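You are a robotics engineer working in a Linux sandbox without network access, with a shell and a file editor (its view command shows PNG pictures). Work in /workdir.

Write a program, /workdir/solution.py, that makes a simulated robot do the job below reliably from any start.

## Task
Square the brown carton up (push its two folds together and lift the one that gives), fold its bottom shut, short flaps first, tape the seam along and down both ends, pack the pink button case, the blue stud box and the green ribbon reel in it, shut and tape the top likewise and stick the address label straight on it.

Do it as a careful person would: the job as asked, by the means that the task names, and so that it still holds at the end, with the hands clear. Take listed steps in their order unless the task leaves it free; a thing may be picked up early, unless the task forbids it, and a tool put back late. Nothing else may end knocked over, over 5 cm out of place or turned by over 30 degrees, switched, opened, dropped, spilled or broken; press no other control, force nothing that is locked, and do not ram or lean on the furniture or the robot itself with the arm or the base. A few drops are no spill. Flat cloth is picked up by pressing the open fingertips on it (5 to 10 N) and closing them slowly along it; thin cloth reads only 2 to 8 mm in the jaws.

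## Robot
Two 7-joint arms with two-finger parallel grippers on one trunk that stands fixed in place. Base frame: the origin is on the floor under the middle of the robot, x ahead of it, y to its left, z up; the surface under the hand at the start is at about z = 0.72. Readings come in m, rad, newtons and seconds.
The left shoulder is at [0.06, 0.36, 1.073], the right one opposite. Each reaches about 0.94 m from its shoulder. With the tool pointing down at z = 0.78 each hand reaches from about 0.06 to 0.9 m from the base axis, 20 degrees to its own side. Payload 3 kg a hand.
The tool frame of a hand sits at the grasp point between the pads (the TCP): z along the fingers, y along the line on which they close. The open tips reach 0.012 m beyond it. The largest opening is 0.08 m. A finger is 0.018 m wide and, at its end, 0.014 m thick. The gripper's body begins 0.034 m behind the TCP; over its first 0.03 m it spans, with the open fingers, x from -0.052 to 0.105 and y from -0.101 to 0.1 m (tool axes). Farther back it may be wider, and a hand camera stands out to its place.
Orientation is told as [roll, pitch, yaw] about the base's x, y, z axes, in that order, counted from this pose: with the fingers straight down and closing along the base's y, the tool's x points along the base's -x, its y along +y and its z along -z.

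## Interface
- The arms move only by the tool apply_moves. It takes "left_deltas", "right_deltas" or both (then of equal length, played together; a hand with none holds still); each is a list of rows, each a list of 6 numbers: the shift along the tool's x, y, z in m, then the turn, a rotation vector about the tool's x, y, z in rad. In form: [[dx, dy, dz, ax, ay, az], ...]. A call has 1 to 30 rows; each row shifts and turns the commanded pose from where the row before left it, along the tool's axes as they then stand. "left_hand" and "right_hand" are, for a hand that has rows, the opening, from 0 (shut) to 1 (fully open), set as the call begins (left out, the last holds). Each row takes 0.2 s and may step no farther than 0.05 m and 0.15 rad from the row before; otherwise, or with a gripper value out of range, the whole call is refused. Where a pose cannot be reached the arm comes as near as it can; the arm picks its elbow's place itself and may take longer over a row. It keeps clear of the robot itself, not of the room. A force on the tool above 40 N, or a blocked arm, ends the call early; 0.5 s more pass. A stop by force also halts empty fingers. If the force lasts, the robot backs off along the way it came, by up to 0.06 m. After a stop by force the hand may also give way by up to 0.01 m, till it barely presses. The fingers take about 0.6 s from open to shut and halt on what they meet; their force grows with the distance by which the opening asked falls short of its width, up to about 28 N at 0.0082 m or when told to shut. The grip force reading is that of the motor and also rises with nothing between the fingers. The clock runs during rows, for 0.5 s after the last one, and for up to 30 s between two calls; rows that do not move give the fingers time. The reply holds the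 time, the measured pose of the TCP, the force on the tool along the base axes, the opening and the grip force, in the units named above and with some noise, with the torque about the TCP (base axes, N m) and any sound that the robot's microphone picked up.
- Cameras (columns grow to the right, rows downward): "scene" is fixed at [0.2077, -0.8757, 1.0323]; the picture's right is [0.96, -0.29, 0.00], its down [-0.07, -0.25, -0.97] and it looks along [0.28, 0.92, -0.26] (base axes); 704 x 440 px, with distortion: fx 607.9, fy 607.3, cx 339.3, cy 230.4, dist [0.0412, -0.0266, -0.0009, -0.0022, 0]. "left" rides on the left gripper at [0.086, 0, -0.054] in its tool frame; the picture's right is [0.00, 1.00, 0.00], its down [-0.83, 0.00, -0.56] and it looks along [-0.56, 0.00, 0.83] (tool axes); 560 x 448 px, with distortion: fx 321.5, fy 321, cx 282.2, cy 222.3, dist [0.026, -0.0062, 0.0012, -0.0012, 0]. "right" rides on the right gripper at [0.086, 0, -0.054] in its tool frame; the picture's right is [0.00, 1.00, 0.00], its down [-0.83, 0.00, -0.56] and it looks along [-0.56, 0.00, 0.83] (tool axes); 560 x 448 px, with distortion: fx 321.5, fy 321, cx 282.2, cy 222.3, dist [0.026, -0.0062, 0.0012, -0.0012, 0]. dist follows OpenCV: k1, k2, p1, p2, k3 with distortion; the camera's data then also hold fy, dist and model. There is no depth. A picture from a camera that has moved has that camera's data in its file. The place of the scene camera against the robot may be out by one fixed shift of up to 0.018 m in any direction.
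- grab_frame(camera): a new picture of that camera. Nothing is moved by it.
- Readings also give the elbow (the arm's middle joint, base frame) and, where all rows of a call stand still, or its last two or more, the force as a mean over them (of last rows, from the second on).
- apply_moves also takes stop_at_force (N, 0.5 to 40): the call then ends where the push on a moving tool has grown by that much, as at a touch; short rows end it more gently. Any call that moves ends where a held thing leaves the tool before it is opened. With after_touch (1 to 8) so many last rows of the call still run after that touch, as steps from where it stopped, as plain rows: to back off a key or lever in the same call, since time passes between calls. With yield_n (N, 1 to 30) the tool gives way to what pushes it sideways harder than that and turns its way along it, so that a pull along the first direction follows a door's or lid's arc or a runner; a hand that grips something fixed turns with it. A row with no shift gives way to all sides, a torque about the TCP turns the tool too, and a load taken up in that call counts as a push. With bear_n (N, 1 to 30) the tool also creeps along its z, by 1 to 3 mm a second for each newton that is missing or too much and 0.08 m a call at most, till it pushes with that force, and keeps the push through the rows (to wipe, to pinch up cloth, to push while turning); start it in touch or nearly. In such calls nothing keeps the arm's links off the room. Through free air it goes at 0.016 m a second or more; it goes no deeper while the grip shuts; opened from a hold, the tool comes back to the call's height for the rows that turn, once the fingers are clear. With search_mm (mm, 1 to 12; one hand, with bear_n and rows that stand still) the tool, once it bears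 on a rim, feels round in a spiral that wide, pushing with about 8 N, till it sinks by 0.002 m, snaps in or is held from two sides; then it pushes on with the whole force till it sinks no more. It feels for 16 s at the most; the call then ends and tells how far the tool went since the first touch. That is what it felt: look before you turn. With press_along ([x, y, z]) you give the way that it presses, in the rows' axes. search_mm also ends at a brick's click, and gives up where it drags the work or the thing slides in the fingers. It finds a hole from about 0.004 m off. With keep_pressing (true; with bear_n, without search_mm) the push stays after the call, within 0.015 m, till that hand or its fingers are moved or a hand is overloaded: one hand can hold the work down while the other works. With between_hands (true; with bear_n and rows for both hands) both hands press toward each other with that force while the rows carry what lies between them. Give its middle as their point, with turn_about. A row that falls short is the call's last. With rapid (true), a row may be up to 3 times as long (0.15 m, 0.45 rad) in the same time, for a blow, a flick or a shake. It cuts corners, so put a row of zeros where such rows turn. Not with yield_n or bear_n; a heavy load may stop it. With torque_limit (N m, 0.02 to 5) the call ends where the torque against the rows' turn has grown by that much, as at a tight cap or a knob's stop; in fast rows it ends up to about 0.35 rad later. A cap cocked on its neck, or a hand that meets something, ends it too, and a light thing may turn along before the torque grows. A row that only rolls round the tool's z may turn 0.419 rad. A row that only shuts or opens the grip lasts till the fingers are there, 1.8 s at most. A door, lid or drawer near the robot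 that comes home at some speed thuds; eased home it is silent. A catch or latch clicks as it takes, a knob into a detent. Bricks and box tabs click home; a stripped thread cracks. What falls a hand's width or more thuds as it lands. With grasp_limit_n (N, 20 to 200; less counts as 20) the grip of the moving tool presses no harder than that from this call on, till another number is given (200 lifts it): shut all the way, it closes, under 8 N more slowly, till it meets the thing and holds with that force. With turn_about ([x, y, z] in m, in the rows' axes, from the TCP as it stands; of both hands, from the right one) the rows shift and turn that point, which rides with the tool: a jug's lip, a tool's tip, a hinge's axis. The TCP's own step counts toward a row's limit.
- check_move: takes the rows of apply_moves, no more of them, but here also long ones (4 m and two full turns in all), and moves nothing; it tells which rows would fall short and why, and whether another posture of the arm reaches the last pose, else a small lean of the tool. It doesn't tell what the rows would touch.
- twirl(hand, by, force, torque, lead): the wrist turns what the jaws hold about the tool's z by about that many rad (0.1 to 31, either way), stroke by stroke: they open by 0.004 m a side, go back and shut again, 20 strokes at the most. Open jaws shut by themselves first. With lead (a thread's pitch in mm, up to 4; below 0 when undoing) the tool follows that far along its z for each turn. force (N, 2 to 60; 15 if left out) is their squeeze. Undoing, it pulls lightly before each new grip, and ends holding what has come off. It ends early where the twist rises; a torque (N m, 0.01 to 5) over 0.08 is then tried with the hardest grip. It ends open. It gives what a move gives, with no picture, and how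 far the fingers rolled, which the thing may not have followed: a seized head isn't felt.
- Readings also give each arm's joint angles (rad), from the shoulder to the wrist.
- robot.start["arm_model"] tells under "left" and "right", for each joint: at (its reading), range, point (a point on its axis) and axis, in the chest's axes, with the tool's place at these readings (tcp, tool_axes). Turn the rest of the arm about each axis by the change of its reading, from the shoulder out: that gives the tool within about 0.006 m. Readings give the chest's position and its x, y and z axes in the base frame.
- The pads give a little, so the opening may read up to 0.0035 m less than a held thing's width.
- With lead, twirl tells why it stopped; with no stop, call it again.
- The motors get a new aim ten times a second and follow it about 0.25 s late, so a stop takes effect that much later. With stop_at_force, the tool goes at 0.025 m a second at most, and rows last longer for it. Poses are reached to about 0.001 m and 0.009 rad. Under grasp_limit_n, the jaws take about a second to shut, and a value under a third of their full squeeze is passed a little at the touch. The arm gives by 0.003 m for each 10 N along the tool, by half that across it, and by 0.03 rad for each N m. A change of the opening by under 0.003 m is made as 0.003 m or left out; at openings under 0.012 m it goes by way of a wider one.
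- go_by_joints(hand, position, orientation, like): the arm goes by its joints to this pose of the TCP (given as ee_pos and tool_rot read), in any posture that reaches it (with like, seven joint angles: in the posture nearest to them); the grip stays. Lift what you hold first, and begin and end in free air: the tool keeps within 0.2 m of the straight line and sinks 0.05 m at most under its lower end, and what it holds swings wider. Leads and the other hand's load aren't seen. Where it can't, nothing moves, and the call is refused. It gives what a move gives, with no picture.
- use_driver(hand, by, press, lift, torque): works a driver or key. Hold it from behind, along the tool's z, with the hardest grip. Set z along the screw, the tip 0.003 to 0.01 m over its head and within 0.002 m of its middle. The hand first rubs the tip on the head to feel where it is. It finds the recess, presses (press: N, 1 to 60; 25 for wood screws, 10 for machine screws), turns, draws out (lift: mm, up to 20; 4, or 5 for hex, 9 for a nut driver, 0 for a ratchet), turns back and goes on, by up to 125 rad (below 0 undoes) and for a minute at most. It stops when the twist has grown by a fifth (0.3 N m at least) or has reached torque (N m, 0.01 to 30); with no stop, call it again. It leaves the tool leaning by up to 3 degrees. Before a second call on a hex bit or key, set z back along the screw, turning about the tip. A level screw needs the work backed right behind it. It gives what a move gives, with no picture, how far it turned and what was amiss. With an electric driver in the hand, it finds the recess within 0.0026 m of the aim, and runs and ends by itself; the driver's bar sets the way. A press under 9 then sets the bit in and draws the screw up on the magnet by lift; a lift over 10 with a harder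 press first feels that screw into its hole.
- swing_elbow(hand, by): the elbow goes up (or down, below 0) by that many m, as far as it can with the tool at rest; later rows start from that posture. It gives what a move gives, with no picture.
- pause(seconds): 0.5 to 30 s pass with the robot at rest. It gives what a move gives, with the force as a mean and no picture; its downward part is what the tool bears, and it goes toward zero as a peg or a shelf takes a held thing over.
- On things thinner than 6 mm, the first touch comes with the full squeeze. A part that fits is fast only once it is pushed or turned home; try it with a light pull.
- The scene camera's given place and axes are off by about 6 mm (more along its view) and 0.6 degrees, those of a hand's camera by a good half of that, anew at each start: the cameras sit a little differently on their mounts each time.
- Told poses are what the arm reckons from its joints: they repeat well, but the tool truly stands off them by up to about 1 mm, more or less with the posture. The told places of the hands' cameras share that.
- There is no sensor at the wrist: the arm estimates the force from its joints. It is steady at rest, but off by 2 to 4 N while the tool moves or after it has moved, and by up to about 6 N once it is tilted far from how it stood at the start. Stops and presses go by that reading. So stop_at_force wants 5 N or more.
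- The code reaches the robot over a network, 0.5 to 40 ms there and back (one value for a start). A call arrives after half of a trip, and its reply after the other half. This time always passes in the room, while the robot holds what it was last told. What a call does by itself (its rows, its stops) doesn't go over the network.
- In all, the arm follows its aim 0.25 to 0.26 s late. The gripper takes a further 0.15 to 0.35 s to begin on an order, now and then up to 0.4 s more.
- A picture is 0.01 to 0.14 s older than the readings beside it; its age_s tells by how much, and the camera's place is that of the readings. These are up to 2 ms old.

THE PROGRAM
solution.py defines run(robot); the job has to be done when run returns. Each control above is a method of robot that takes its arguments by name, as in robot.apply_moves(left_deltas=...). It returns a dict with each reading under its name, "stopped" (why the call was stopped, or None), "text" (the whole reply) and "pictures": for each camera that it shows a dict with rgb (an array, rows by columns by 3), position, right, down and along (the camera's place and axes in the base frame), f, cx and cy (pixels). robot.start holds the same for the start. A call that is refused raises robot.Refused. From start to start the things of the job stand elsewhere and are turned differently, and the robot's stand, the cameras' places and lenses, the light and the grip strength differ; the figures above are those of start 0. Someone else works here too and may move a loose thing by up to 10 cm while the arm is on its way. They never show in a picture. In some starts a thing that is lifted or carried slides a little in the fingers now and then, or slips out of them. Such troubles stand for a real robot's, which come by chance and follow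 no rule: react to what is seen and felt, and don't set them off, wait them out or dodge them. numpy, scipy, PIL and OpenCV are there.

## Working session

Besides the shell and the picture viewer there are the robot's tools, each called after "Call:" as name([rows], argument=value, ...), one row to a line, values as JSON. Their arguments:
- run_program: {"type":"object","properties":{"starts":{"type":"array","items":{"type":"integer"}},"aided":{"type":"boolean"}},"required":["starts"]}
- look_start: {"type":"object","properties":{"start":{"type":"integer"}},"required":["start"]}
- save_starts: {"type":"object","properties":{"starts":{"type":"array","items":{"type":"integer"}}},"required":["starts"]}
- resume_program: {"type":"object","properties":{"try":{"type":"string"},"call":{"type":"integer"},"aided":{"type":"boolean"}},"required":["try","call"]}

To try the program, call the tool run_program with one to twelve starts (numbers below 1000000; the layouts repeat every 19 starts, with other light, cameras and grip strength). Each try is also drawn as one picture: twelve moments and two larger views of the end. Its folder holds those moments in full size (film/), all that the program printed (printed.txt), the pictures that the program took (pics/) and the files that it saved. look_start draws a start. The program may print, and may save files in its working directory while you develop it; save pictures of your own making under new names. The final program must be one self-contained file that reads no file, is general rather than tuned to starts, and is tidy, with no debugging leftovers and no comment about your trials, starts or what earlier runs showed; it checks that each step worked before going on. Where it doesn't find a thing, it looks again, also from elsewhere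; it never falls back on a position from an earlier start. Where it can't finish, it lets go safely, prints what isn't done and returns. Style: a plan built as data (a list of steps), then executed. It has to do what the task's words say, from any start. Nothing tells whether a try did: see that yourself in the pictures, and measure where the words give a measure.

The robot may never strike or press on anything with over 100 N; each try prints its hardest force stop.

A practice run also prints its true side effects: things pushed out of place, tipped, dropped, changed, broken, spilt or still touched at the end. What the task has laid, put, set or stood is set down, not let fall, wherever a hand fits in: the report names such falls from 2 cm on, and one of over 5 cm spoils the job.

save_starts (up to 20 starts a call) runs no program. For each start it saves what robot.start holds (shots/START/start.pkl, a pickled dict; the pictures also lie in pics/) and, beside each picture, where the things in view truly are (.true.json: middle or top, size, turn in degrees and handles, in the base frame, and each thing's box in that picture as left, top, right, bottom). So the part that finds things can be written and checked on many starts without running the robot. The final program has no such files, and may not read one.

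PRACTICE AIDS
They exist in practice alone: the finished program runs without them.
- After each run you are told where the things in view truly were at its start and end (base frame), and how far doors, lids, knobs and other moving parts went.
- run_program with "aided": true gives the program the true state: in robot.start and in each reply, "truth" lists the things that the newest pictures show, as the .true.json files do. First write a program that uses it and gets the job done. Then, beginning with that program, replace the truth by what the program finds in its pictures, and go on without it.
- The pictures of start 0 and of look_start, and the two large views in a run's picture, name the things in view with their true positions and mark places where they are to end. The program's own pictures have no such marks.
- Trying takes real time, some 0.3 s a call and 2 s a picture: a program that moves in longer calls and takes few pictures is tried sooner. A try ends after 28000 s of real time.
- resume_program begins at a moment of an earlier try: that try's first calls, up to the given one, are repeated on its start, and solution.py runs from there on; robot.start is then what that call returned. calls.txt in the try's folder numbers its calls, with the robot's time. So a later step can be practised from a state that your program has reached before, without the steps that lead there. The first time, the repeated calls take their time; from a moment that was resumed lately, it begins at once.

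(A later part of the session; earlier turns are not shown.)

Call:
run_program(starts=[102,103,104,105,106,107,108,109,110,111,112,113])

```text
start 102: the program ran to its end; ended at 1414 s after 749 calls; force stops 2, the hardest at 43 N; side effects: none; picture: runs/118_start102/film.png
truly, at the start (base frame, m): brown carton middle [0.516, -0.107, 0.722], turned -86.0 degrees; pink button case middle [0.417, 0.126, 0.735], turned 147.0 degrees; brown carton inside top [0.474, -0.109, 0.793], turned -86.0 degrees; blue stud box middle [0.518, 0.065, 0.736], turned 108.0 degrees; green ribbon reel middle [0.697, -0.034, 0.734], turned -74.0 degrees; address label middle [0.669, 0.107, 0.795], turned -86.0 degrees; label feeder middle [0.695, 0.109, 0.757], turned -86.0 degrees; brown carton back wall middle [0.525, -0.247, 0.731], turned to 178.0 degrees (shut 90.0, open 0.0); red tape gun middle [0.549, -0.464, 0.749], turned 8.0 degrees; brown carton left wall middle [0.514, -0.072, 0.728], turned to 2.0 degrees (shut 90.0, open 0.0); brown carton back top flap middle [0.609, -0.241, 0.731], turned to 0.0 degrees (shut 90.0, open 0.0); brown carton left top flap middle [0.594, -0.067, 0.728], turned to 0.0 degrees (shut 90.0, open 0.0); brown carton back bottom flap middle [0.441, -0.252, 0.731], turned to 0.0 degrees (shut 90.0, open 0.0); brown carton left bottom flap middle [0.434, -0.077, 0.728], turned to 0.0 degrees (shut 90.0, open 0.0); brown carton front top flap middle [0.6, -0.102, 0.722], turned to 0.0 degrees (shut 90.0, open 0.0); brown carton front bottom flap middle [0.433, -0.112, 0.722], turned to 0.0 degrees (shut 90.0, open 0.0)
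truly, at the end (base frame, m): brown carton middle [0.547, -0.21, 0.77], turned -123.0 degrees; address label middle [0.467, -0.157, 0.82], turned 148.0 degrees; brown carton right top flap middle [0.448, -0.232, 0.814], turned to 89.9 degrees (shut 90.0, open 0.0); brown carton right wall middle [0.429, -0.262, 0.77], turned to 89.3 degrees (shut 90.0, open 0.0); brown carton front top flap middle [0.517, -0.191, 0.818], turned to 90.3 degrees (shut 90.0, open 0.0); red tape gun middle [0.55, -0.464, 0.749], turned 9.0 degrees; brown carton back top flap middle [0.455, -0.153, 0.818], turned to 90.1 degrees (shut 90.0, open 0.0)
truly, parts that move: brown carton back wall turns from 90 (shut) to 0 (open) degrees: 178 at the start, 46.1 to 178 on the way, 90.7 at the end; brown carton left wall turns from 90 (shut) to 0 (open) degrees: 2 at the start, 2 to 133.9 on the way, 89.3 at the end; brown carton back top flap turns from 90 (shut) to 0 (open) degrees: 0 at the start, -102.6 to 90.3 on the way, 90.1 at the end; brown carton left top flap turns from 90 (shut) to 0 (open) degrees: 0 at the start, 0 to 142 on the way, 89.9 at the end; brown carton back bottom flap turns from 90 (shut) to 0 (open) degrees: 0 at the start, 0 to 90.7 on the way, 90 at the end; brown carton left bottom flap turns from 90 (shut) to 0 (open) degrees: 0 at the start, 0 to 158.9 on the way, 89.7 at the end; brown carton front top flap turns from 90 (shut) to 0 (open) degrees: 0 at the start, -102 to 90.4 on the way, 90.3 at the end; brown carton front bottom flap turns from 90 (shut) to 0 (open) degrees: 0 at the start, 0 to 90.6 on the way, 90 at the end
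Could not square the carton up: stopped in row 12 (left hand): the force on the tool passed its limit at 43 N (the readings are from after the stop); the commanded pose is now the measured one
Could not set the carton straight: the carton didn't go along
The carton is packed, taped and labelled.

start 103: the program ran to its end; ended at 1270 s after 647 calls; force stops 0; side effects: none; picture: runs/118_start103/film.png
truly, at the start (base frame, m): brown carton middle [0.363, -0.041, 0.722], turned -88.0 degrees; pink button case middle [0.306, 0.15, 0.735], turned 86.0 degrees; brown carton inside top [0.321, -0.042, 0.793], turned -88.0 degrees; blue stud box middle [0.434, 0.137, 0.736], turned -11.0 degrees; green ribbon reel middle [0.577, -0.101, 0.734], turned -7.0 degrees; address label middle [0.553, 0.198, 0.795], turned -106.0 degrees; brown carton back top flap middle [0.452, -0.177, 0.731], turned to 0.0 degrees (shut 90.0, open 0.0); label feeder middle [0.578, 0.191, 0.757], turned -106.0 degrees; brown carton back wall middle [0.368, -0.181, 0.731], turned to 178.0 degrees (shut 90.0, open 0.0); red tape gun middle [0.467, -0.401, 0.749], turned 3.0 degrees; leaflet middle [0.743, -0.11, 0.853], turned -90.0 degrees; brown carton front top flap middle [0.447, -0.038, 0.722], turned to 0.0 degrees (shut 90.0, open 0.0); brown carton back bottom flap middle [0.285, -0.184, 0.731], turned to 0.0 degrees (shut 90.0, open 0.0); brown carton left top flap middle [0.441, -0.003, 0.728], turned to 0.0 degrees (shut 90.0, open 0.0); brown carton left wall middle [0.362, -0.006, 0.728], turned to 2.0 degrees (shut 90.0, open 0.0); red thread cone middle [0.582, -0.518, 0.774], turned -90.0 degrees
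truly, at the end (base frame, m): brown carton middle [0.48, -0.129, 0.77], turned -111.0 degrees; address label middle [0.389, -0.096, 0.82], turned 159.0 degrees; red tape gun middle [0.468, -0.403, 0.749], turned 3.0 degrees; blue thread cone middle [0.502, -0.56, 0.774], turned -90.0 degrees; red thread cone middle [0.582, -0.518, 0.774], turned -90.0 degrees; brown carton right top flap middle [0.386, -0.171, 0.814], turned to 89.9 degrees (shut 90.0, open 0.0); rubber pad middle [0.412, -0.522, 0.724], turned -90.0 degrees; brown carton right wall middle [0.374, -0.204, 0.77], turned to 89.0 degrees (shut 90.0, open 0.0); yellow thread cone middle [0.582, -0.603, 0.774], turned -90.0 degrees
truly, parts that move: brown carton back top flap turns from 90 (shut) to 0 (open) degrees: 0 at the start, -102.9 to 90.3 on the way, 90.2 at the end; brown carton back wall turns from 90 (shut) to 0 (open) degrees: 178 at the start, 46.1 to 178 on the way, 91 at the end; brown carton front top flap turns from 90 (shut) to 0 (open) degrees: 0 at the start, -102.1 to 90.3 on the way, 90.3 at the end; brown carton back bottom flap turns from 90 (shut) to 0 (open) degrees: 0 at the start, 0 to 90.6 on the way, 90 at the end; brown carton left top flap turns from 90 (shut) to 0 (open) degrees: 0 at the start, 0 to 142.1 on the way, 89.9 at the end; brown carton left wall turns from 90 (shut) to 0 (open) degrees: 2 at the start, 2 to 133.9 on the way, 89 at the end; brown carton front bottom flap turns from 90 (shut) to 0 (open) degrees: 0 at the start, 0 to 90.5 on the way, 90 at the end; brown carton left bottom flap turns from 90 (shut) to 0 (open) degrees: 0 at the start, 0 to 159.3 on the way, 89.7 at the end
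The carton is packed, taped and labelled.

start 104: the program ran to its end; ended at 1234 s after 644 calls; force stops 0; side effects: none; picture: runs/118_start104/film.png
truly, at the start (base frame, m): brown carton middle [0.486, -0.144, 0.722], turned -63.0 degrees; pink button case middle [0.441, 0.038, 0.735], turned 51.0 degrees; brown carton inside top [0.448, -0.163, 0.793], turned -63.0 degrees; blue stud box middle [0.583, 0.06, 0.736], turned 79.0 degrees; green ribbon reel middle [0.469, 0.142, 0.734], turned -72.0 degrees; address label middle [0.703, 0.105, 0.795], turned -90.0 degrees; brown carton back wall middle [0.549, -0.269, 0.731], turned to 178.0 degrees (shut 90.0, open 0.0); brown carton back bottom flap middle [0.474, -0.307, 0.731], turned to 0.0 degrees (shut 90.0, open 0.0); label feeder middle [0.729, 0.104, 0.757], turned -90.0 degrees; brown carton back top flap middle [0.624, -0.231, 0.731], turned to 0.0 degrees (shut 90.0, open 0.0); brown carton left wall middle [0.47, -0.113, 0.728], turned to 2.0 degrees (shut 90.0, open 0.0); brown carton front bottom flap middle [0.411, -0.182, 0.722], turned to 0.0 degrees (shut 90.0, open 0.0); brown carton left bottom flap middle [0.399, -0.149, 0.728], turned to 0.0 degrees (shut 90.0, open 0.0); brown carton front top flap middle [0.561, -0.106, 0.722], turned to 0.0 degrees (shut 90.0, open 0.0); brown carton left top flap middle [0.541, -0.077, 0.728], turned to 0.0 degrees (shut 90.0, open 0.0); red tape gun middle [0.535, -0.49, 0.749], turned 9.0 degrees
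truly, at the end (base frame, m): brown carton middle [0.552, -0.225, 0.77], turned -122.0 degrees; address label middle [0.469, -0.172, 0.82], turned 148.0 degrees; brown carton right top flap middle [0.452, -0.248, 0.814], turned to 89.9 degrees (shut 90.0, open 0.0); brown carton right wall middle [0.434, -0.278, 0.77], turned to 89.1 degrees (shut 90.0, open 0.0); brown carton front top flap middle [0.522, -0.206, 0.818], turned to 90.3 degrees (shut 90.0, open 0.0); brown carton back top flap middle [0.459, -0.169, 0.818], turned to 90.2 degrees (shut 90.0, open 0.0); red tape gun middle [0.536, -0.49, 0.749], turned 10.0 degrees
truly, parts that move: brown carton back wall turns from 90 (shut) to 0 (open) degrees: 178 at the start, 45.7 to 178 on the way, 90.9 at the end; brown carton back bottom flap turns from 90 (shut) to 0 (open) degrees: 0 at the start, 0 to 90.6 on the way, 90 at the end; brown carton back top flap turns from 90 (shut) to 0 (open) degrees: 0 at the start, -103.3 to 90.3 on the way, 90.2 at the end; brown carton left wall turns from 90 (shut) to 0 (open) degrees: 2 at the start, 2 to 134.3 on the way, 89.1 at the end; brown carton front bottom flap turns from 90 (shut) to 0 (open) degrees: 0 at the start, 0 to 90.6 on the way, 90 at the end; brown carton left bottom flap turns from 90 (shut) to 0 (open) degrees: 0 at the start, 0 to 160.6 on the way, 89.7 at the end; brown carton front top flap turns from 90 (shut) to 0 (open) degrees: 0 at the start, -102.3 to 90.3 on the way, 90.3 at the end; brown carton left top flap turns from 90 (shut) to 0 (open) degrees: 0 at the start, 0 to 142.1 on the way, 89.9 at the end
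The carton is packed, taped and labelled.

start 105: the program ran to its end; ended at 1196 s after 606 calls; force stops 0; side effects: none; picture: runs/118_start105/film.png
truly, at the start (base frame, m): brown carton middle [0.42, -0.192, 0.722], turned -89.0 degrees; pink button case middle [0.397, 0.026, 0.735], turned 123.0 degrees; brown carton inside top [0.378, -0.193, 0.793], turned -89.0 degrees; blue stud box middle [0.521, 0.008, 0.736], turned 87.0 degrees; green ribbon reel middle [0.607, -0.193, 0.734], turned -64.0 degrees; address label middle [0.632, -0.01, 0.795], turned -94.0 degrees; red tape gun middle [0.5, -0.569, 0.749], turned 6.0 degrees; brown carton back top flap middle [0.506, -0.33, 0.731], turned to 0.0 degrees (shut 90.0, open 0.0); label feeder middle [0.658, -0.011, 0.757], turned -94.0 degrees; brown carton back wall middle [0.423, -0.332, 0.731], turned to 178.0 degrees (shut 90.0, open 0.0); leaflet middle [0.793, -0.31, 0.853], turned -90.0 degrees; brown carton back bottom flap middle [0.339, -0.333, 0.731], turned to 0.0 degrees (shut 90.0, open 0.0); brown carton front top flap middle [0.504, -0.19, 0.722], turned to 0.0 degrees (shut 90.0, open 0.0); red thread cone middle [0.632, -0.718, 0.774], turned -90.0 degrees; brown carton left top flap middle [0.499, -0.155, 0.728], turned to 0.0 degrees (shut 90.0, open 0.0); brown carton left wall middle [0.419, -0.157, 0.728], turned to 2.0 degrees (shut 90.0, open 0.0)
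truly, at the end (base frame, m): brown carton middle [0.491, -0.294, 0.77], turned -119.0 degrees; pink button case middle [0.539, -0.139, 0.735], turned -145.0 degrees; brown carton inside top [0.429, -0.258, 0.728], turned -119.0 degrees; blue stud box middle [0.521, 0.037, 0.736], turned 87.0 degrees; green ribbon reel middle [0.607, -0.343, 0.734], turned -64.0 degrees; address label middle [0.632, -0.01, 0.795], turned -94.0 degrees; brown carton right top flap middle [0.376, -0.353, 0.85], turned to -0.0 degrees (shut 90.0, open 0.0); brown carton front top flap middle [0.518, -0.308, 0.837], turned to -58.8 degrees (shut 90.0, open 0.0); brown carton right wall middle [0.375, -0.353, 0.77], turned to 88.4 degrees (shut 90.0, open 0.0); brown carton back top flap middle [0.338, -0.211, 0.837], turned to -58.3 degrees (shut 90.0, open 0.0); brown carton left top flap middle [0.48, -0.167, 0.85], turned to 0.3 degrees (shut 90.0, open 0.0); red tape gun middle [0.5, -0.571, 0.749], turned 6.0 degrees; brown carton back wall middle [0.364, -0.226, 0.77], turned to 91.6 degrees (shut 90.0, open 0.0); brown carton right bottom flap middle [0.392, -0.322, 0.728], turned to 94.2 degrees (shut 90.0, open 0.0)
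truly, parts that move: brown carton back top flap turns from 90 (shut) to 0 (open) degrees: 0 at the start, -102.2 to 2 on the way, -58.3 at the end; brown carton back wall turns from 90 (shut) to 0 (open) degrees: 178 at the start, 45 to 178 on the way, 91.6 at the end; brown carton back bottom flap turns from 90 (shut) to 0 (open) degrees: 0 at the start, 0 to 90.8 on the way, 90.3 at the end; brown carton front top flap turns from 90 (shut) to 0 (open) degrees: 0 at the start, -103 to 3.9 on the way, -58.8 at the end; brown carton left top flap turns from 90 (shut) to 0 (open) degrees: 0 at the start, 0 to 0.3 on the way, 0.3 at the end; brown carton left wall turns from 90 (shut) to 0 (open) degrees: 2 at the start, 2 to 135 on the way, 88.4 at the end; brown carton left bottom flap turns from 90 (shut) to 0 (open) degrees: 0 at the start, 0 to 160.4 on the way, 94 at the end; brown carton front bottom flap turns from 90 (shut) to 0 (open) degrees: 0 at the start, 0 to 90.7 on the way, 90.5 at the end
Could not take the tape gun: stopped in row 5 (right hand): the held thing left the tool; the commanded pose is now the measured one
Could not tape the bottom: the roller doesn't lay tape on the lid
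Could not pack the pink button case: stopped (left hand): the held thing left the tool; the commanded pose is now the measured one
Could not pack the pink button case: there is no room for the hands
Could not pack the pink button case: there is no room for the hands
Could not pack the pink button case: there is no room for the hands
Not done: pack the pink button case; pack the blue stud box; pack the green ribbon reel; fold the short top flaps in; fold the long top flaps down; take the tape gun; tape the top; put the tape gun back; check the top tape; peel the label off; lay the label on the carton; press the label down

start 106: the program ran to its end; ended at 464 s after 293 calls; force stops 0; side effects: none; picture: runs/118_start106/film.png
truly, at the start (base frame, m): brown carton middle [0.488, -0.144, 0.722], turned -88.0 degrees; pink button case middle [0.484, 0.016, 0.735], turned 172.0 degrees; brown carton inside top [0.446, -0.145, 0.793], turned -88.0 degrees; blue stud box middle [0.47, 0.094, 0.736], turned 172.0 degrees; green ribbon reel middle [0.654, -0.007, 0.734], turned 152.0 degrees; address label middle [0.697, 0.121, 0.795], turned -91.0 degrees; brown carton back wall middle [0.492, -0.284, 0.731], turned to 178.0 degrees (shut 90.0, open 0.0); brown carton back top flap middle [0.576, -0.281, 0.731], turned to 0.0 degrees (shut 90.0, open 0.0); brown carton back bottom flap middle [0.408, -0.286, 0.731], turned to 0.0 degrees (shut 90.0, open 0.0); brown carton left wall middle [0.487, -0.109, 0.728], turned to 2.0 degrees (shut 90.0, open 0.0); brown carton front top flap middle [0.572, -0.142, 0.722], turned to 0.0 degrees (shut 90.0, open 0.0); brown carton front bottom flap middle [0.404, -0.146, 0.722], turned to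 0.0 degrees (shut 90.0, open 0.0); brown carton left top flap middle [0.567, -0.107, 0.728], turned to 0.0 degrees (shut 90.0, open 0.0); brown carton left bottom flap middle [0.407, -0.111, 0.728], turned to 0.0 degrees (shut 90.0, open 0.0); red tape gun middle [0.555, -0.477, 0.749], turned 9.0 degrees; label feeder middle [0.723, 0.12, 0.757], turned -91.0 degrees
truly, at the end (base frame, m): pink button case middle [0.525, -0.027, 0.766], turned -88.0 degrees; brown carton inside top [0.446, -0.145, 0.793], turned -88.0 degrees; blue stud box middle [0.47, 0.094, 0.736], turned 172.0 degrees; green ribbon reel middle [0.654, -0.007, 0.734], turned 152.0 degrees; address label middle [0.697, 0.121, 0.795], turned -91.0 degrees; red tape gun middle [0.555, -0.477, 0.749], turned 9.0 degrees; brown carton back bottom flap middle [0.408, -0.286, 0.731], turned to 0.0 degrees (shut 90.0, open 0.0); brown carton back wall middle [0.492, -0.284, 0.731], turned to 178.0 degrees (shut 90.0, open 0.0)
truly, parts that move: brown carton back wall turns from 90 (shut) to 0 (open) degrees: 178 at the start, 178 to 178 on the way, 178 at the end; brown carton back top flap turns from 90 (shut) to 0 (open) degrees: 0 at the start, 0 to 0 on the way, 0 at the end; brown carton back bottom flap turns from 90 (shut) to 0 (open) degrees: 0 at the start, 0 to 0 on the way, 0 at the end; brown carton left wall turns from 90 (shut) to 0 (open) degrees: 2 at the start, 2 to 2 on the way, 2 at the end; brown carton front top flap turns from 90 (shut) to 0 (open) degrees: 0 at the start, 0 to 0 on the way, 0 at the end; brown carton front bottom flap turns from 90 (shut) to 0 (open) degrees: 0 at the start, 0 to 0 on the way, 0 at the end; brown carton left top flap turns from 90 (shut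) to 0 (open) degrees: 0 at the start, 0 to 0 on the way, 0 at the end; brown carton left bottom flap turns from 90 (shut) to 0 (open) degrees: 0 at the start, 0 to 0 on the way, 0 at the end
Could not move the goods out of the way: stopped in row 10 (right hand): the held thing left the tool; the commanded pose is now the measured one
Could not keep the goods out of the way: the pink button case is not to be seen
Could not move the goods out of the way: the pink button case is not to be seen
Could not keep the goods out of the way: the pink button case is not to be seen
Could not move the goods out of the way: the pink button case is not to be seen
Could not keep the goods out of the way: the pink button case is not to be seen
Could not move the goods out of the way: the pink button case is not to be seen
Not done: move the goods out of the way; slide the flat carton to where there is room; square the carton up; stand it bottom up; fold the short bottom flaps in; fold the long bottom flaps down; take the tape gun; tape the bottom; put the tape gun back; check the bottom tape; set the carton straight; lay it on its side; stand it upright; spread the long top flaps; pack the pink button case; pack the blue stud box; pack the green ribbon reel; fold the short top flaps in; fold the long top flaps down; take the tape gun; tape the top; put the tape gun back; check the top tape; peel the label off; lay the label on the carton; press the label down

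start 107: the program ran to its end; ended at 1265 s after 650 calls; force stops 0; side effects: none; picture: runs/118_start107/film.png
truly, at the start (base frame, m): brown carton middle [0.501, -0.203, 0.722], turned -77.0 degrees; pink button case middle [0.421, 0.045, 0.735], turned 63.0 degrees; brown carton inside top [0.46, -0.212, 0.793], turned -77.0 degrees; blue stud box middle [0.571, 0.022, 0.736], turned 23.0 degrees; green ribbon reel middle [0.675, -0.128, 0.734], turned -11.0 degrees; address label middle [0.696, 0.031, 0.795], turned -89.0 degrees; red tape gun middle [0.539, -0.528, 0.749], turned 5.0 degrees; brown carton back wall middle [0.532, -0.339, 0.731], turned to 178.0 degrees (shut 90.0, open 0.0); brown carton back bottom flap middle [0.45, -0.357, 0.731], turned to 0.0 degrees (shut 90.0, open 0.0); label feeder middle [0.722, 0.031, 0.757], turned -89.0 degrees; brown carton back top flap middle [0.614, -0.321, 0.731], turned to 0.0 degrees (shut 90.0, open 0.0); brown carton left wall middle [0.494, -0.168, 0.728], turned to 2.0 degrees (shut 90.0, open 0.0); brown carton left top flap middle [0.572, -0.151, 0.728], turned to 0.0 degrees (shut 90.0, open 0.0); brown carton left bottom flap middle [0.416, -0.186, 0.728], turned to 0.0 degrees (shut 90.0, open 0.0); brown carton front top flap middle [0.583, -0.184, 0.722], turned to 0.0 degrees (shut 90.0, open 0.0); brown carton front bottom flap middle [0.419, -0.221, 0.722], turned to 0.0 degrees (shut 90.0, open 0.0)
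truly, at the end (base frame, m): brown carton middle [0.551, -0.238, 0.77], turned -122.0 degrees; address label middle [0.467, -0.19, 0.82], turned 148.0 degrees; brown carton right top flap middle [0.451, -0.261, 0.814], turned to 89.9 degrees (shut 90.0, open 0.0); brown carton right wall middle [0.433, -0.291, 0.77], turned to 89.0 degrees (shut 90.0, open 0.0); brown carton front top flap middle [0.521, -0.219, 0.818], turned to 90.3 degrees (shut 90.0, open 0.0); brown carton back top flap middle [0.459, -0.182, 0.818], turned to 90.1 degrees (shut 90.0, open 0.0); red tape gun middle [0.54, -0.529, 0.749], turned 5.0 degrees
truly, parts that move: brown carton back wall turns from 90 (shut) to 0 (open) degrees: 178 at the start, 46.1 to 178 on the way, 91 at the end; brown carton back bottom flap turns from 90 (shut) to 0 (open) degrees: 0 at the start, 0 to 90.6 on the way, 90 at the end; brown carton back top flap turns from 90 (shut) to 0 (open) degrees: 0 at the start, -102.7 to 90.3 on the way, 90.1 at the end; brown carton left wall turns from 90 (shut) to 0 (open) degrees: 2 at the start, 2 to 133.9 on the way, 89 at the end; brown carton left top flap turns from 90 (shut) to 0 (open) degrees: 0 at the start, 0 to 142 on the way, 89.9 at the end; brown carton left bottom flap turns from 90 (shut) to 0 (open) degrees: 0 at the start, 0 to 160.5 on the way, 89.7 at the end; brown carton front top flap turns from 90 (shut) to 0 (open) degrees: 0 at the start, -102.3 to 90.4 on the way, 90.3 at the end; brown carton front bottom flap turns from 90 (shut) to 0 (open) degrees: 0 at the start, 0 to 90.6 on the way, 90 at the end
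The carton is packed, taped and labelled.

start 108: the program ran to its end; ended at 1281 s after 655 calls; force stops 0; side effects: none; picture: runs/118_start108/film.png
truly, at the start (base frame, m): brown carton middle [0.543, -0.217, 0.722], turned -67.0 degrees; pink button case middle [0.412, -0.007, 0.735], turned -36.0 degrees; brown carton inside top [0.504, -0.233, 0.793], turned -67.0 degrees; blue stud box middle [0.513, 0.033, 0.736], turned -110.0 degrees; green ribbon reel middle [0.687, -0.119, 0.734], turned -83.0 degrees; address label middle [0.649, 0.064, 0.795], turned -106.0 degrees; label feeder middle [0.674, 0.057, 0.757], turned -106.0 degrees; brown carton front bottom flap middle [0.466, -0.25, 0.722], turned to 0.0 degrees (shut 90.0, open 0.0); brown carton back bottom flap middle [0.521, -0.378, 0.731], turned to 0.0 degrees (shut 90.0, open 0.0); brown carton left bottom flap middle [0.456, -0.216, 0.728], turned to 0.0 degrees (shut 90.0, open 0.0); brown carton back wall middle [0.598, -0.345, 0.731], turned to 178.0 degrees (shut 90.0, open 0.0); brown carton left wall middle [0.529, -0.184, 0.728], turned to 2.0 degrees (shut 90.0, open 0.0); brown carton left top flap middle [0.603, -0.153, 0.728], turned to 0.0 degrees (shut 90.0, open 0.0); brown carton front top flap middle [0.62, -0.184, 0.722], turned to 0.0 degrees (shut 90.0, open 0.0); brown carton back top flap middle [0.675, -0.313, 0.731], turned to 0.0 degrees (shut 90.0, open 0.0); red tape gun middle [0.569, -0.53, 0.749], turned 9.0 degrees
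truly, at the end (base frame, m): brown carton middle [0.547, -0.238, 0.77], turned -123.0 degrees; address label middle [0.467, -0.186, 0.82], turned 147.0 degrees; brown carton right top flap middle [0.447, -0.259, 0.814], turned to 89.9 degrees (shut 90.0, open 0.0); brown carton right wall middle [0.428, -0.289, 0.77], turned to 89.2 degrees (shut 90.0, open 0.0); brown carton front top flap middle [0.517, -0.218, 0.818], turned to 90.2 degrees (shut 90.0, open 0.0); brown carton back top flap middle [0.456, -0.181, 0.818], turned to 90.2 degrees (shut 90.0, open 0.0); red tape gun middle [0.571, -0.53, 0.749], turned 9.0 degrees
truly, parts that move: brown carton front bottom flap turns from 90 (shut) to 0 (open) degrees: 0 at the start, 0 to 90.8 on the way, 90 at the end; brown carton back bottom flap turns from 90 (shut) to 0 (open) degrees: 0 at the start, 0 to 90.7 on the way, 90 at the end; brown carton left bottom flap turns from 90 (shut) to 0 (open) degrees: 0 at the start, 0 to 161.2 on the way, 89.7 at the end; brown carton back wall turns from 90 (shut) to 0 (open) degrees: 178 at the start, 46 to 178 on the way, 90.8 at the end; brown carton left wall turns from 90 (shut) to 0 (open) degrees: 2 at the start, 2 to 134 on the way, 89.2 at the end; brown carton left top flap turns from 90 (shut) to 0 (open) degrees: 0 at the start, 0 to 142 on the way, 89.9 at the end; brown carton front top flap turns from 90 (shut) to 0 (open) degrees: 0 at the start, -102 to 90.3 on the way, 90.2 at the end; brown carton back top flap turns from 90 (shut) to 0 (open) degrees: 0 at the start, -102.3 to 90.3 on the way, 90.2 at the end
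The carton is packed, taped and labelled.

start 109: the program ran to its end; ended at 1316 s after 668 calls; force stops 3, the hardest at 50 N; side effects: none; picture: runs/118_start109/film.png
truly, at the start (base frame, m): brown carton middle [0.427, -0.12, 0.722], turned -90.0 degrees; pink button case middle [0.354, 0.155, 0.735], turned -18.0 degrees; brown carton inside top [0.385, -0.12, 0.793], turned -90.0 degrees; blue stud box middle [0.476, 0.058, 0.736], turned 97.0 degrees; green ribbon reel middle [0.59, -0.143, 0.734], turned -70.0 degrees; address label middle [0.557, 0.095, 0.795], turned -90.0 degrees; red tape gun middle [0.461, -0.476, 0.749], turned 10.0 degrees; label feeder middle [0.583, 0.095, 0.757], turned -90.0 degrees; brown carton right top flap middle [0.507, -0.295, 0.724], turned to -0.0 degrees (shut 90.0, open 0.0); brown carton back top flap middle [0.511, -0.26, 0.731], turned to 0.0 degrees (shut 90.0, open 0.0); leaflet middle [0.743, -0.21, 0.853], turned -90.0 degrees; brown carton back wall middle [0.427, -0.26, 0.731], turned to 178.0 degrees (shut 90.0, open 0.0); red thread cone middle [0.582, -0.618, 0.774], turned -90.0 degrees; blue thread cone middle [0.502, -0.66, 0.774], turned -90.0 degrees; brown carton back bottom flap middle [0.343, -0.26, 0.731], turned to 0.0 degrees (shut 90.0, open 0.0); brown carton front top flap middle [0.511, -0.12, 0.722], turned to 0.0 degrees (shut 90.0, open 0.0)
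truly, at the end (base frame, m): brown carton middle [0.477, -0.205, 0.77], turned -108.0 degrees; address label middle [0.388, -0.175, 0.82], turned 165.0 degrees; brown carton right top flap middle [0.385, -0.25, 0.814], turned to 89.9 degrees (shut 90.0, open 0.0); red tape gun middle [0.463, -0.477, 0.749], turned 10.0 degrees; brown carton front top flap middle [0.443, -0.193, 0.818], turned to 90.2 degrees (shut 90.0, open 0.0); brown carton right wall middle [0.374, -0.284, 0.77], turned to 89.3 degrees (shut 90.0, open 0.0); brown carton back top flap middle [0.374, -0.172, 0.818], turned to 90.2 degrees (shut 90.0, open 0.0); blue thread cone middle [0.502, -0.66, 0.774], turned -90.0 degrees
truly, parts that move: brown carton right top flap turns from 90 (shut) to 0 (open) degrees: -0 at the start, -0 to 139.6 on the way, 89.9 at the end; brown carton back top flap turns from 90 (shut) to 0 (open) degrees: 0 at the start, -102.7 to 90.3 on the way, 90.2 at the end; brown carton back wall turns from 90 (shut) to 0 (open) degrees: 178 at the start, 45.4 to 178 on the way, 90.7 at the end; brown carton back bottom flap turns from 90 (shut) to 0 (open) degrees: 0 at the start, 0 to 90.7 on the way, 90 at the end; brown carton front top flap turns from 90 (shut) to 0 (open) degrees: 0 at the start, -102.4 to 90.3 on the way, 90.2 at the end; brown carton left wall turns from 90 (shut) to 0 (open) degrees: 2 at the start, 2 to 134.6 on the way, 89.3 at the end; brown carton left top flap turns from 90 (shut) to 0 (open) degrees: 0 at the start, 0 to 142.1 on the way, 89.9 at the end; brown carton left bottom flap turns from 90 (shut) to 0 (open) degrees: 0 at the start, 0 to 160.3 on the way, 89.7 at the end
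Could not pack the blue stud box: stopped in row 4 (left hand): the held thing left the tool; the commanded pose is now the measured one
Could not put the blue stud box back: stopped in row 9 (left hand): the force on the tool passed its limit at 44 N (the readings are from after the stop); the commanded pose is now the measured one
The carton is packed, taped and labelled.

start 110: the program ran to its end; ended at 1373 s after 682 calls; force stops 0; side effects: none; picture: runs/118_start110/film.png
truly, at the start (base frame, m): pink button case middle [0.326, -0.024, 0.735], turned -61.0 degrees; brown carton inside top [0.319, -0.235, 0.793], turned -86.0 degrees; blue stud box middle [0.443, -0.007, 0.736], turned 131.0 degrees; green ribbon reel middle [0.574, -0.21, 0.734], turned -80.0 degrees; address label middle [0.546, 0.005, 0.795], turned -92.0 degrees; label feeder middle [0.572, 0.004, 0.757], turned -92.0 degrees; red tape gun middle [0.448, -0.554, 0.749], turned 18.0 degrees; brown carton right top flap middle [0.452, -0.402, 0.724], turned to -0.0 degrees (shut 90.0, open 0.0); brown carton right wall middle [0.372, -0.407, 0.724], turned to 2.0 degrees (shut 90.0, open 0.0); brown carton back top flap middle [0.454, -0.366, 0.731], turned to 0.0 degrees (shut 90.0, open 0.0); red thread cone middle [0.582, -0.718, 0.774], turned -90.0 degrees; brown carton left top flap middle [0.439, -0.192, 0.728], turned to 0.0 degrees (shut 90.0, open 0.0); blue thread cone middle [0.502, -0.76, 0.774], turned -90.0 degrees; brown carton back wall middle [0.37, -0.372, 0.731], turned to 178.0 degrees (shut 90.0, open 0.0); rubber pad middle [0.412, -0.722, 0.724], turned -90.0 degrees; brown carton front top flap middle [0.445, -0.227, 0.722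], turned to 0.0 degrees (shut 90.0, open 0.0)
truly, at the end (base frame, m): brown carton middle [0.469, -0.279, 0.77], turned -118.0 degrees; address label middle [0.385, -0.231, 0.82], turned 152.0 degrees; brown carton right top flap middle [0.371, -0.308, 0.814], turned to 89.9 degrees (shut 90.0, open 0.0); brown carton front top flap middle [0.438, -0.262, 0.818], turned to 90.3 degrees (shut 90.0, open 0.0); brown carton back top flap middle [0.373, -0.229, 0.818], turned to 90.2 degrees (shut 90.0, open 0.0); brown carton right wall middle [0.355, -0.339, 0.77], turned to 89.2 degrees (shut 90.0, open 0.0); brown carton left top flap middle [0.44, -0.183, 0.814], turned to 89.9 degrees (shut 90.0, open 0.0); red tape gun middle [0.448, -0.556, 0.749], turned 18.0 degrees; brown carton back wall middle [0.342, -0.212, 0.77], turned to 90.8 degrees (shut 90.0, open 0.0)
truly, parts that move: brown carton right top flap turns from 90 (shut) to 0 (open) degrees: -0 at the start, -0 to 139.5 on the way, 89.9 at the end; brown carton right wall turns from 90 (shut) to 0 (open) degrees: 2 at the start, 2 to 90.3 on the way, 89.2 at the end; brown carton back top flap turns from 90 (shut) to 0 (open) degrees: 0 at the start, -102.4 to 90.3 on the way, 90.2 at the end; brown carton left top flap turns from 90 (shut) to 0 (open) degrees: 0 at the start, 0 to 142 on the way, 89.9 at the end; brown carton back wall turns from 90 (shut) to 0 (open) degrees: 178 at the start, 45.8 to 178 on the way, 90.8 at the end; brown carton front top flap turns from 90 (shut) to 0 (open) degrees: 0 at the start, -101.9 to 90.3 on the way, 90.3 at the end; brown carton back bottom flap turns from 90 (shut) to 0 (open) degrees: 0 at the start, 0 to 90.7 on the way, 90 at the end; brown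 carton left wall turns from 90 (shut) to 0 (open) degrees: 2 at the start, 2 to 134.2 on the way, 89.2 at the end
The carton is packed, taped and labelled.

start 111: the program ran to its end; ended at 1219 s after 633 calls; force stops 0; side effects: none; picture: runs/118_start111/film.png
truly, at the start (base frame, m): pink button case middle [0.308, 0.106, 0.735], turned -179.0 degrees; brown carton inside top [0.356, -0.11, 0.793], turned -84.0 degrees; blue stud box middle [0.413, 0.121, 0.736], turned 164.0 degrees; green ribbon reel middle [0.577, 0.012, 0.734], turned -59.0 degrees; address label middle [0.585, 0.147, 0.795], turned -80.0 degrees; leaflet middle [0.743, -0.16, 0.853], turned -90.0 degrees; brown carton back top flap middle [0.496, -0.235, 0.731], turned to 0.0 degrees (shut 90.0, open 0.0); label feeder middle [0.611, 0.152, 0.757], turned -80.0 degrees; brown carton back wall middle [0.413, -0.244, 0.731], turned to 178.0 degrees (shut 90.0, open 0.0); brown carton front top flap middle [0.481, -0.096, 0.722], turned to 0.0 degrees (shut 90.0, open 0.0); brown carton left top flap middle [0.473, -0.062, 0.728], turned to 0.0 degrees (shut 90.0, open 0.0); red tape gun middle [0.463, -0.451, 0.749], turned 2.0 degrees; brown carton left wall middle [0.394, -0.07, 0.728], turned to 2.0 degrees (shut 90.0, open 0.0); brown carton back bottom flap middle [0.33, -0.254, 0.731], turned to 0.0 degrees (shut 90.0, open 0.0); red thread cone middle [0.582, -0.568, 0.774], turned -90.0 degrees; brown carton front bottom flap middle [0.314, -0.115, 0.722], turned to 0.0 degrees (shut 90.0, open 0.0)
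truly, at the end (base frame, m): brown carton middle [0.472, -0.177, 0.77], turned -107.0 degrees; address label middle [0.38, -0.145, 0.82], turned 162.0 degrees; brown carton right top flap middle [0.382, -0.224, 0.814], turned to 89.9 degrees (shut 90.0, open 0.0); red tape gun middle [0.464, -0.452, 0.749], turned 3.0 degrees; brown carton right wall middle [0.371, -0.259, 0.77], turned to 89.2 degrees (shut 90.0, open 0.0); brown carton front top flap middle [0.438, -0.167, 0.818], turned to 90.3 degrees (shut 90.0, open 0.0); blue thread cone middle [0.502, -0.61, 0.774], turned -90.0 degrees; red thread cone middle [0.582, -0.568, 0.774], turned -90.0 degrees; brown carton back top flap middle [0.369, -0.147, 0.818], turned to 90.2 degrees (shut 90.0, open 0.0); rubber pad middle [0.412, -0.572, 0.724], turned -90.0 degrees
truly, parts that move: brown carton back top flap turns from 90 (shut) to 0 (open) degrees: 0 at the start, -103.1 to 90.3 on the way, 90.2 at the end; brown carton back wall turns from 90 (shut) to 0 (open) degrees: 178 at the start, 46.5 to 178 on the way, 90.8 at the end; brown carton front top flap turns from 90 (shut) to 0 (open) degrees: 0 at the start, -102 to 90.3 on the way, 90.3 at the end; brown carton left top flap turns from 90 (shut) to 0 (open) degrees: 0 at the start, 0 to 142.1 on the way, 89.9 at the end; brown carton left wall turns from 90 (shut) to 0 (open) degrees: 2 at the start, 2 to 133.5 on the way, 89.2 at the end; brown carton back bottom flap turns from 90 (shut) to 0 (open) degrees: 0 at the start, 0 to 90.7 on the way, 90 at the end; brown carton front bottom flap turns from 90 (shut) to 0 (open) degrees: 0 at the start, 0 to 90.7 on the way, 90 at the end; brown carton left bottom flap turns from 90 (shut) to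 0 (open) degrees: 0 at the start, 0 to 160.6 on the way, 89.7 at the end
The carton is packed, taped and labelled.

start 112: the program ran to its end; ended at 1388 s after 704 calls; force stops 0; side effects: none; picture: runs/118_start112/film.png
truly, at the start (base frame, m): pink button case middle [0.304, 0.114, 0.735], turned 92.0 degrees; brown carton inside top [0.325, -0.145, 0.793], turned -75.0 degrees; blue stud box middle [0.42, 0.055, 0.736], turned 4.0 degrees; green ribbon reel middle [0.578, -0.126, 0.734], turned -79.0 degrees; address label middle [0.602, 0.091, 0.795], turned -70.0 degrees; label feeder middle [0.626, 0.1, 0.757], turned -70.0 degrees; brown carton back wall middle [0.402, -0.268, 0.731], turned to 178.0 degrees (shut 90.0, open 0.0); brown carton back top flap middle [0.483, -0.246, 0.731], turned to 0.0 degrees (shut 90.0, open 0.0); brown carton back bottom flap middle [0.321, -0.291, 0.731], turned to 0.0 degrees (shut 90.0, open 0.0); red tape gun middle [0.435, -0.452, 0.749], turned 11.0 degrees; brown carton front top flap middle [0.446, -0.111, 0.722], turned to 0.0 degrees (shut 90.0, open 0.0); brown carton left wall middle [0.356, -0.1, 0.728], turned to 2.0 degrees (shut 90.0, open 0.0); brown carton left top flap middle [0.433, -0.078, 0.728], turned to 0.0 degrees (shut 90.0, open 0.0); brown carton front bottom flap middle [0.284, -0.156, 0.722], turned to 0.0 degrees (shut 90.0, open 0.0); brown carton left bottom flap middle [0.279, -0.121, 0.728], turned to 0.0 degrees (shut 90.0, open 0.0); leaflet middle [0.743, -0.21, 0.853], turned -90.0 degrees
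truly, at the end (base frame, m): brown carton middle [0.449, -0.163, 0.77], turned -100.0 degrees; address label middle [0.353, -0.147, 0.82], turned 170.0 degrees; brown carton right top flap middle [0.365, -0.222, 0.814], turned to 89.9 degrees (shut 90.0, open 0.0); red tape gun middle [0.436, -0.452, 0.749], turned 12.0 degrees; brown carton right wall middle [0.359, -0.257, 0.77], turned to 89.1 degrees (shut 90.0, open 0.0); brown carton front top flap middle [0.413, -0.157, 0.818], turned to 90.3 degrees (shut 90.0, open 0.0); brown carton back top flap middle [0.342, -0.146, 0.818], turned to 90.2 degrees (shut 90.0, open 0.0); blue thread cone middle [0.502, -0.66, 0.774], turned -90.0 degrees
truly, parts that move: brown carton back wall turns from 90 (shut) to 0 (open) degrees: 178 at the start, 45 to 178 on the way, 90.9 at the end; brown carton back top flap turns from 90 (shut) to 0 (open) degrees: 0 at the start, -102.6 to 90.3 on the way, 90.2 at the end; brown carton back bottom flap turns from 90 (shut) to 0 (open) degrees: 0 at the start, 0 to 90.6 on the way, 90 at the end; brown carton front top flap turns from 90 (shut) to 0 (open) degrees: 0 at the start, -103.4 to 90.3 on the way, 90.3 at the end; brown carton left wall turns from 90 (shut) to 0 (open) degrees: 2 at the start, 2 to 135 on the way, 89.1 at the end; brown carton left top flap turns from 90 (shut) to 0 (open) degrees: 0 at the start, 0 to 142.1 on the way, 89.9 at the end; brown carton front bottom flap turns from 90 (shut) to 0 (open) degrees: 0 at the start, 0 to 90.6 on the way, 90 at the end; brown carton left bottom flap turns from 90 (shut) to 0 (open) degrees: 0 at the start, 0 to 160.6 on the way, 89.7 at the end
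Could not put the tape gun back: stopped (right hand): the held thing left the tool; the commanded pose is now the measured one
The carton is packed, taped and labelled.

start 113: the program ran to its end; ended at 1435 s after 680 calls; force stops 0; side effects: none; picture: runs/118_start113/film.png
truly, at the start (base frame, m): pink button case middle [0.363, 0.0, 0.735], turned 105.0 degrees; brown carton inside top [0.341, -0.225, 0.793], turned -56.0 degrees; blue stud box middle [0.45, 0.062, 0.736], turned -97.0 degrees; green ribbon reel middle [0.546, -0.101, 0.734], turned -62.0 degrees; address label middle [0.538, 0.064, 0.795], turned -90.0 degrees; label feeder middle [0.564, 0.064, 0.757], turned -90.0 degrees; brown carton back bottom flap middle [0.386, -0.364, 0.731], turned to 0.0 degrees (shut 90.0, open 0.0); brown carton back wall middle [0.455, -0.316, 0.731], turned to 178.0 degrees (shut 90.0, open 0.0); red tape gun middle [0.45, -0.548, 0.749], turned 5.0 degrees; brown carton left top flap middle [0.422, -0.127, 0.728], turned to 0.0 degrees (shut 90.0, open 0.0); brown carton back top flap middle [0.524, -0.269, 0.731], turned to 0.0 degrees (shut 90.0, open 0.0); brown carton front top flap middle [0.445, -0.153, 0.722], turned to 0.0 degrees (shut 90.0, open 0.0); brown carton front bottom flap middle [0.306, -0.248, 0.722], turned to 0.0 degrees (shut 90.0, open 0.0); brown carton left wall middle [0.356, -0.172, 0.728], turned to 2.0 degrees (shut 90.0, open 0.0); brown carton left bottom flap middle [0.29, -0.217, 0.728], turned to 0.0 degrees (shut 90.0, open 0.0); red thread cone middle [0.582, -0.668, 0.774], turned -90.0 degrees
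truly, at the end (base frame, m): brown carton middle [0.474, -0.253, 0.77], turned -106.0 degrees; address label middle [0.379, -0.229, 0.82], turned 165.0 degrees; brown carton right top flap middle [0.385, -0.303, 0.814], turned to 89.9 degrees (shut 90.0, open 0.0); brown carton front top flap middle [0.44, -0.244, 0.818], turned to 90.2 degrees (shut 90.0, open 0.0); brown carton right wall middle [0.375, -0.337, 0.77], turned to 89.0 degrees (shut 90.0, open 0.0); brown carton back top flap middle [0.37, -0.226, 0.818], turned to 90.2 degrees (shut 90.0, open 0.0); red tape gun middle [0.448, -0.552, 0.749], turned 5.0 degrees; brown carton left top flap middle [0.425, -0.166, 0.814], turned to 89.9 degrees (shut 90.0, open 0.0); brown carton back wall middle [0.336, -0.216, 0.77], turned to 91.0 degrees (shut 90.0, open 0.0)
truly, parts that move: brown carton back bottom flap turns from 90 (shut) to 0 (open) degrees: 0 at the start, -0.7 to 90.7 on the way, 90 at the end; brown carton back wall turns from 90 (shut) to 0 (open) degrees: 178 at the start, 47.2 to 178 on the way, 91 at the end; brown carton left top flap turns from 90 (shut) to 0 (open) degrees: 0 at the start, 0 to 142.1 on the way, 89.9 at the end; brown carton back top flap turns from 90 (shut) to 0 (open) degrees: 0 at the start, -102.6 to 90.3 on the way, 90.2 at the end; brown carton front top flap turns from 90 (shut) to 0 (open) degrees: 0 at the start, -103.7 to 90.3 on the way, 90.2 at the end; brown carton front bottom flap turns from 90 (shut) to 0 (open) degrees: 0 at the start, -0.6 to 90.7 on the way, 90 at the end; brown carton left wall turns from 90 (shut) to 0 (open) degrees: 2 at the start, 2 to 132.8 on the way, 89 at the end; brown carton left bottom flap turns from 90 (shut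) to 0 (open) degrees: 0 at the start, 0 to 163.7 on the way, 89.7 at the end
The carton is packed, taped and labelled.
```

```bash
cd /workdir; grep -n "GOODS =" -A3 src/e_things.py; ls runs/118_start106 runs/118_start106/pics | head -80; tail -60 runs/118_start106/calls.txt | cut -c1-220 | head -5; grep -n "left the tool" runs/118_start10[569]/calls.txt | cut -c1-300
```

```text
10:GOODS = {"pink button case": vec(0.04, 0.026, 0.015), "blue stud box": vec(0.0425, 0.025, 0.016),
11-         "green ribbon reel": vec(0.028, 0.028, 0.014)}
12-REEL = "green ribbon reel"
13-GUN_HALF_HEIGHT, HANDLE_WIDTH, HEAD_WIDTH = 0.029, 0.0218, 0.054
runs/118_start106:
calls.txt
film
film.png
pics
printed.txt
solution.py

runs/118_start106/pics:
000_left.json
000_left.png
000_right.json
000_right.png
000_scene.json
000_scene.png
006_left.json
006_left.png
011_left.json
011_left.png
014_left.json
014_left.png
022_right.json
022_right.png
026_right.json
026_right.png
031_right.json
031_right.png
036_right.json
036_right.png
041_right.json
041_right.png
044_right.json
044_right.png
049_right.json
049_right.png
061_left.json
061_left.png
064_left.json
064_left.png
069_left.json
069_left.png
073_left.json
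073_left.png
079_right.json
079_right.png
085_left.json
085_left.png
089_left.json
089_left.png
093_left.json
093_left.png
097_left.json
097_left.png
104_right.json
104_right.png
108_right.json
108_right.png
113_right.json
113_right.png
119_left.json
119_left.png
125_right.json
125_right.png
131_left.json
131_left.png
134_left.json
134_left.png
139_left.json
139_left.png
143_left.json
143_left.png
150_right.json
150_right.png
154_right.json
154_right.png
159_right.json
159_right.png
164_left.json
164_left.png
170_right.json
234 379.2 s go_by_joints
235 380.3 s apply_moves
236 380.3 s grab_frame
237 382.5 s go_by_joints
238 383.6 s apply_moves
```

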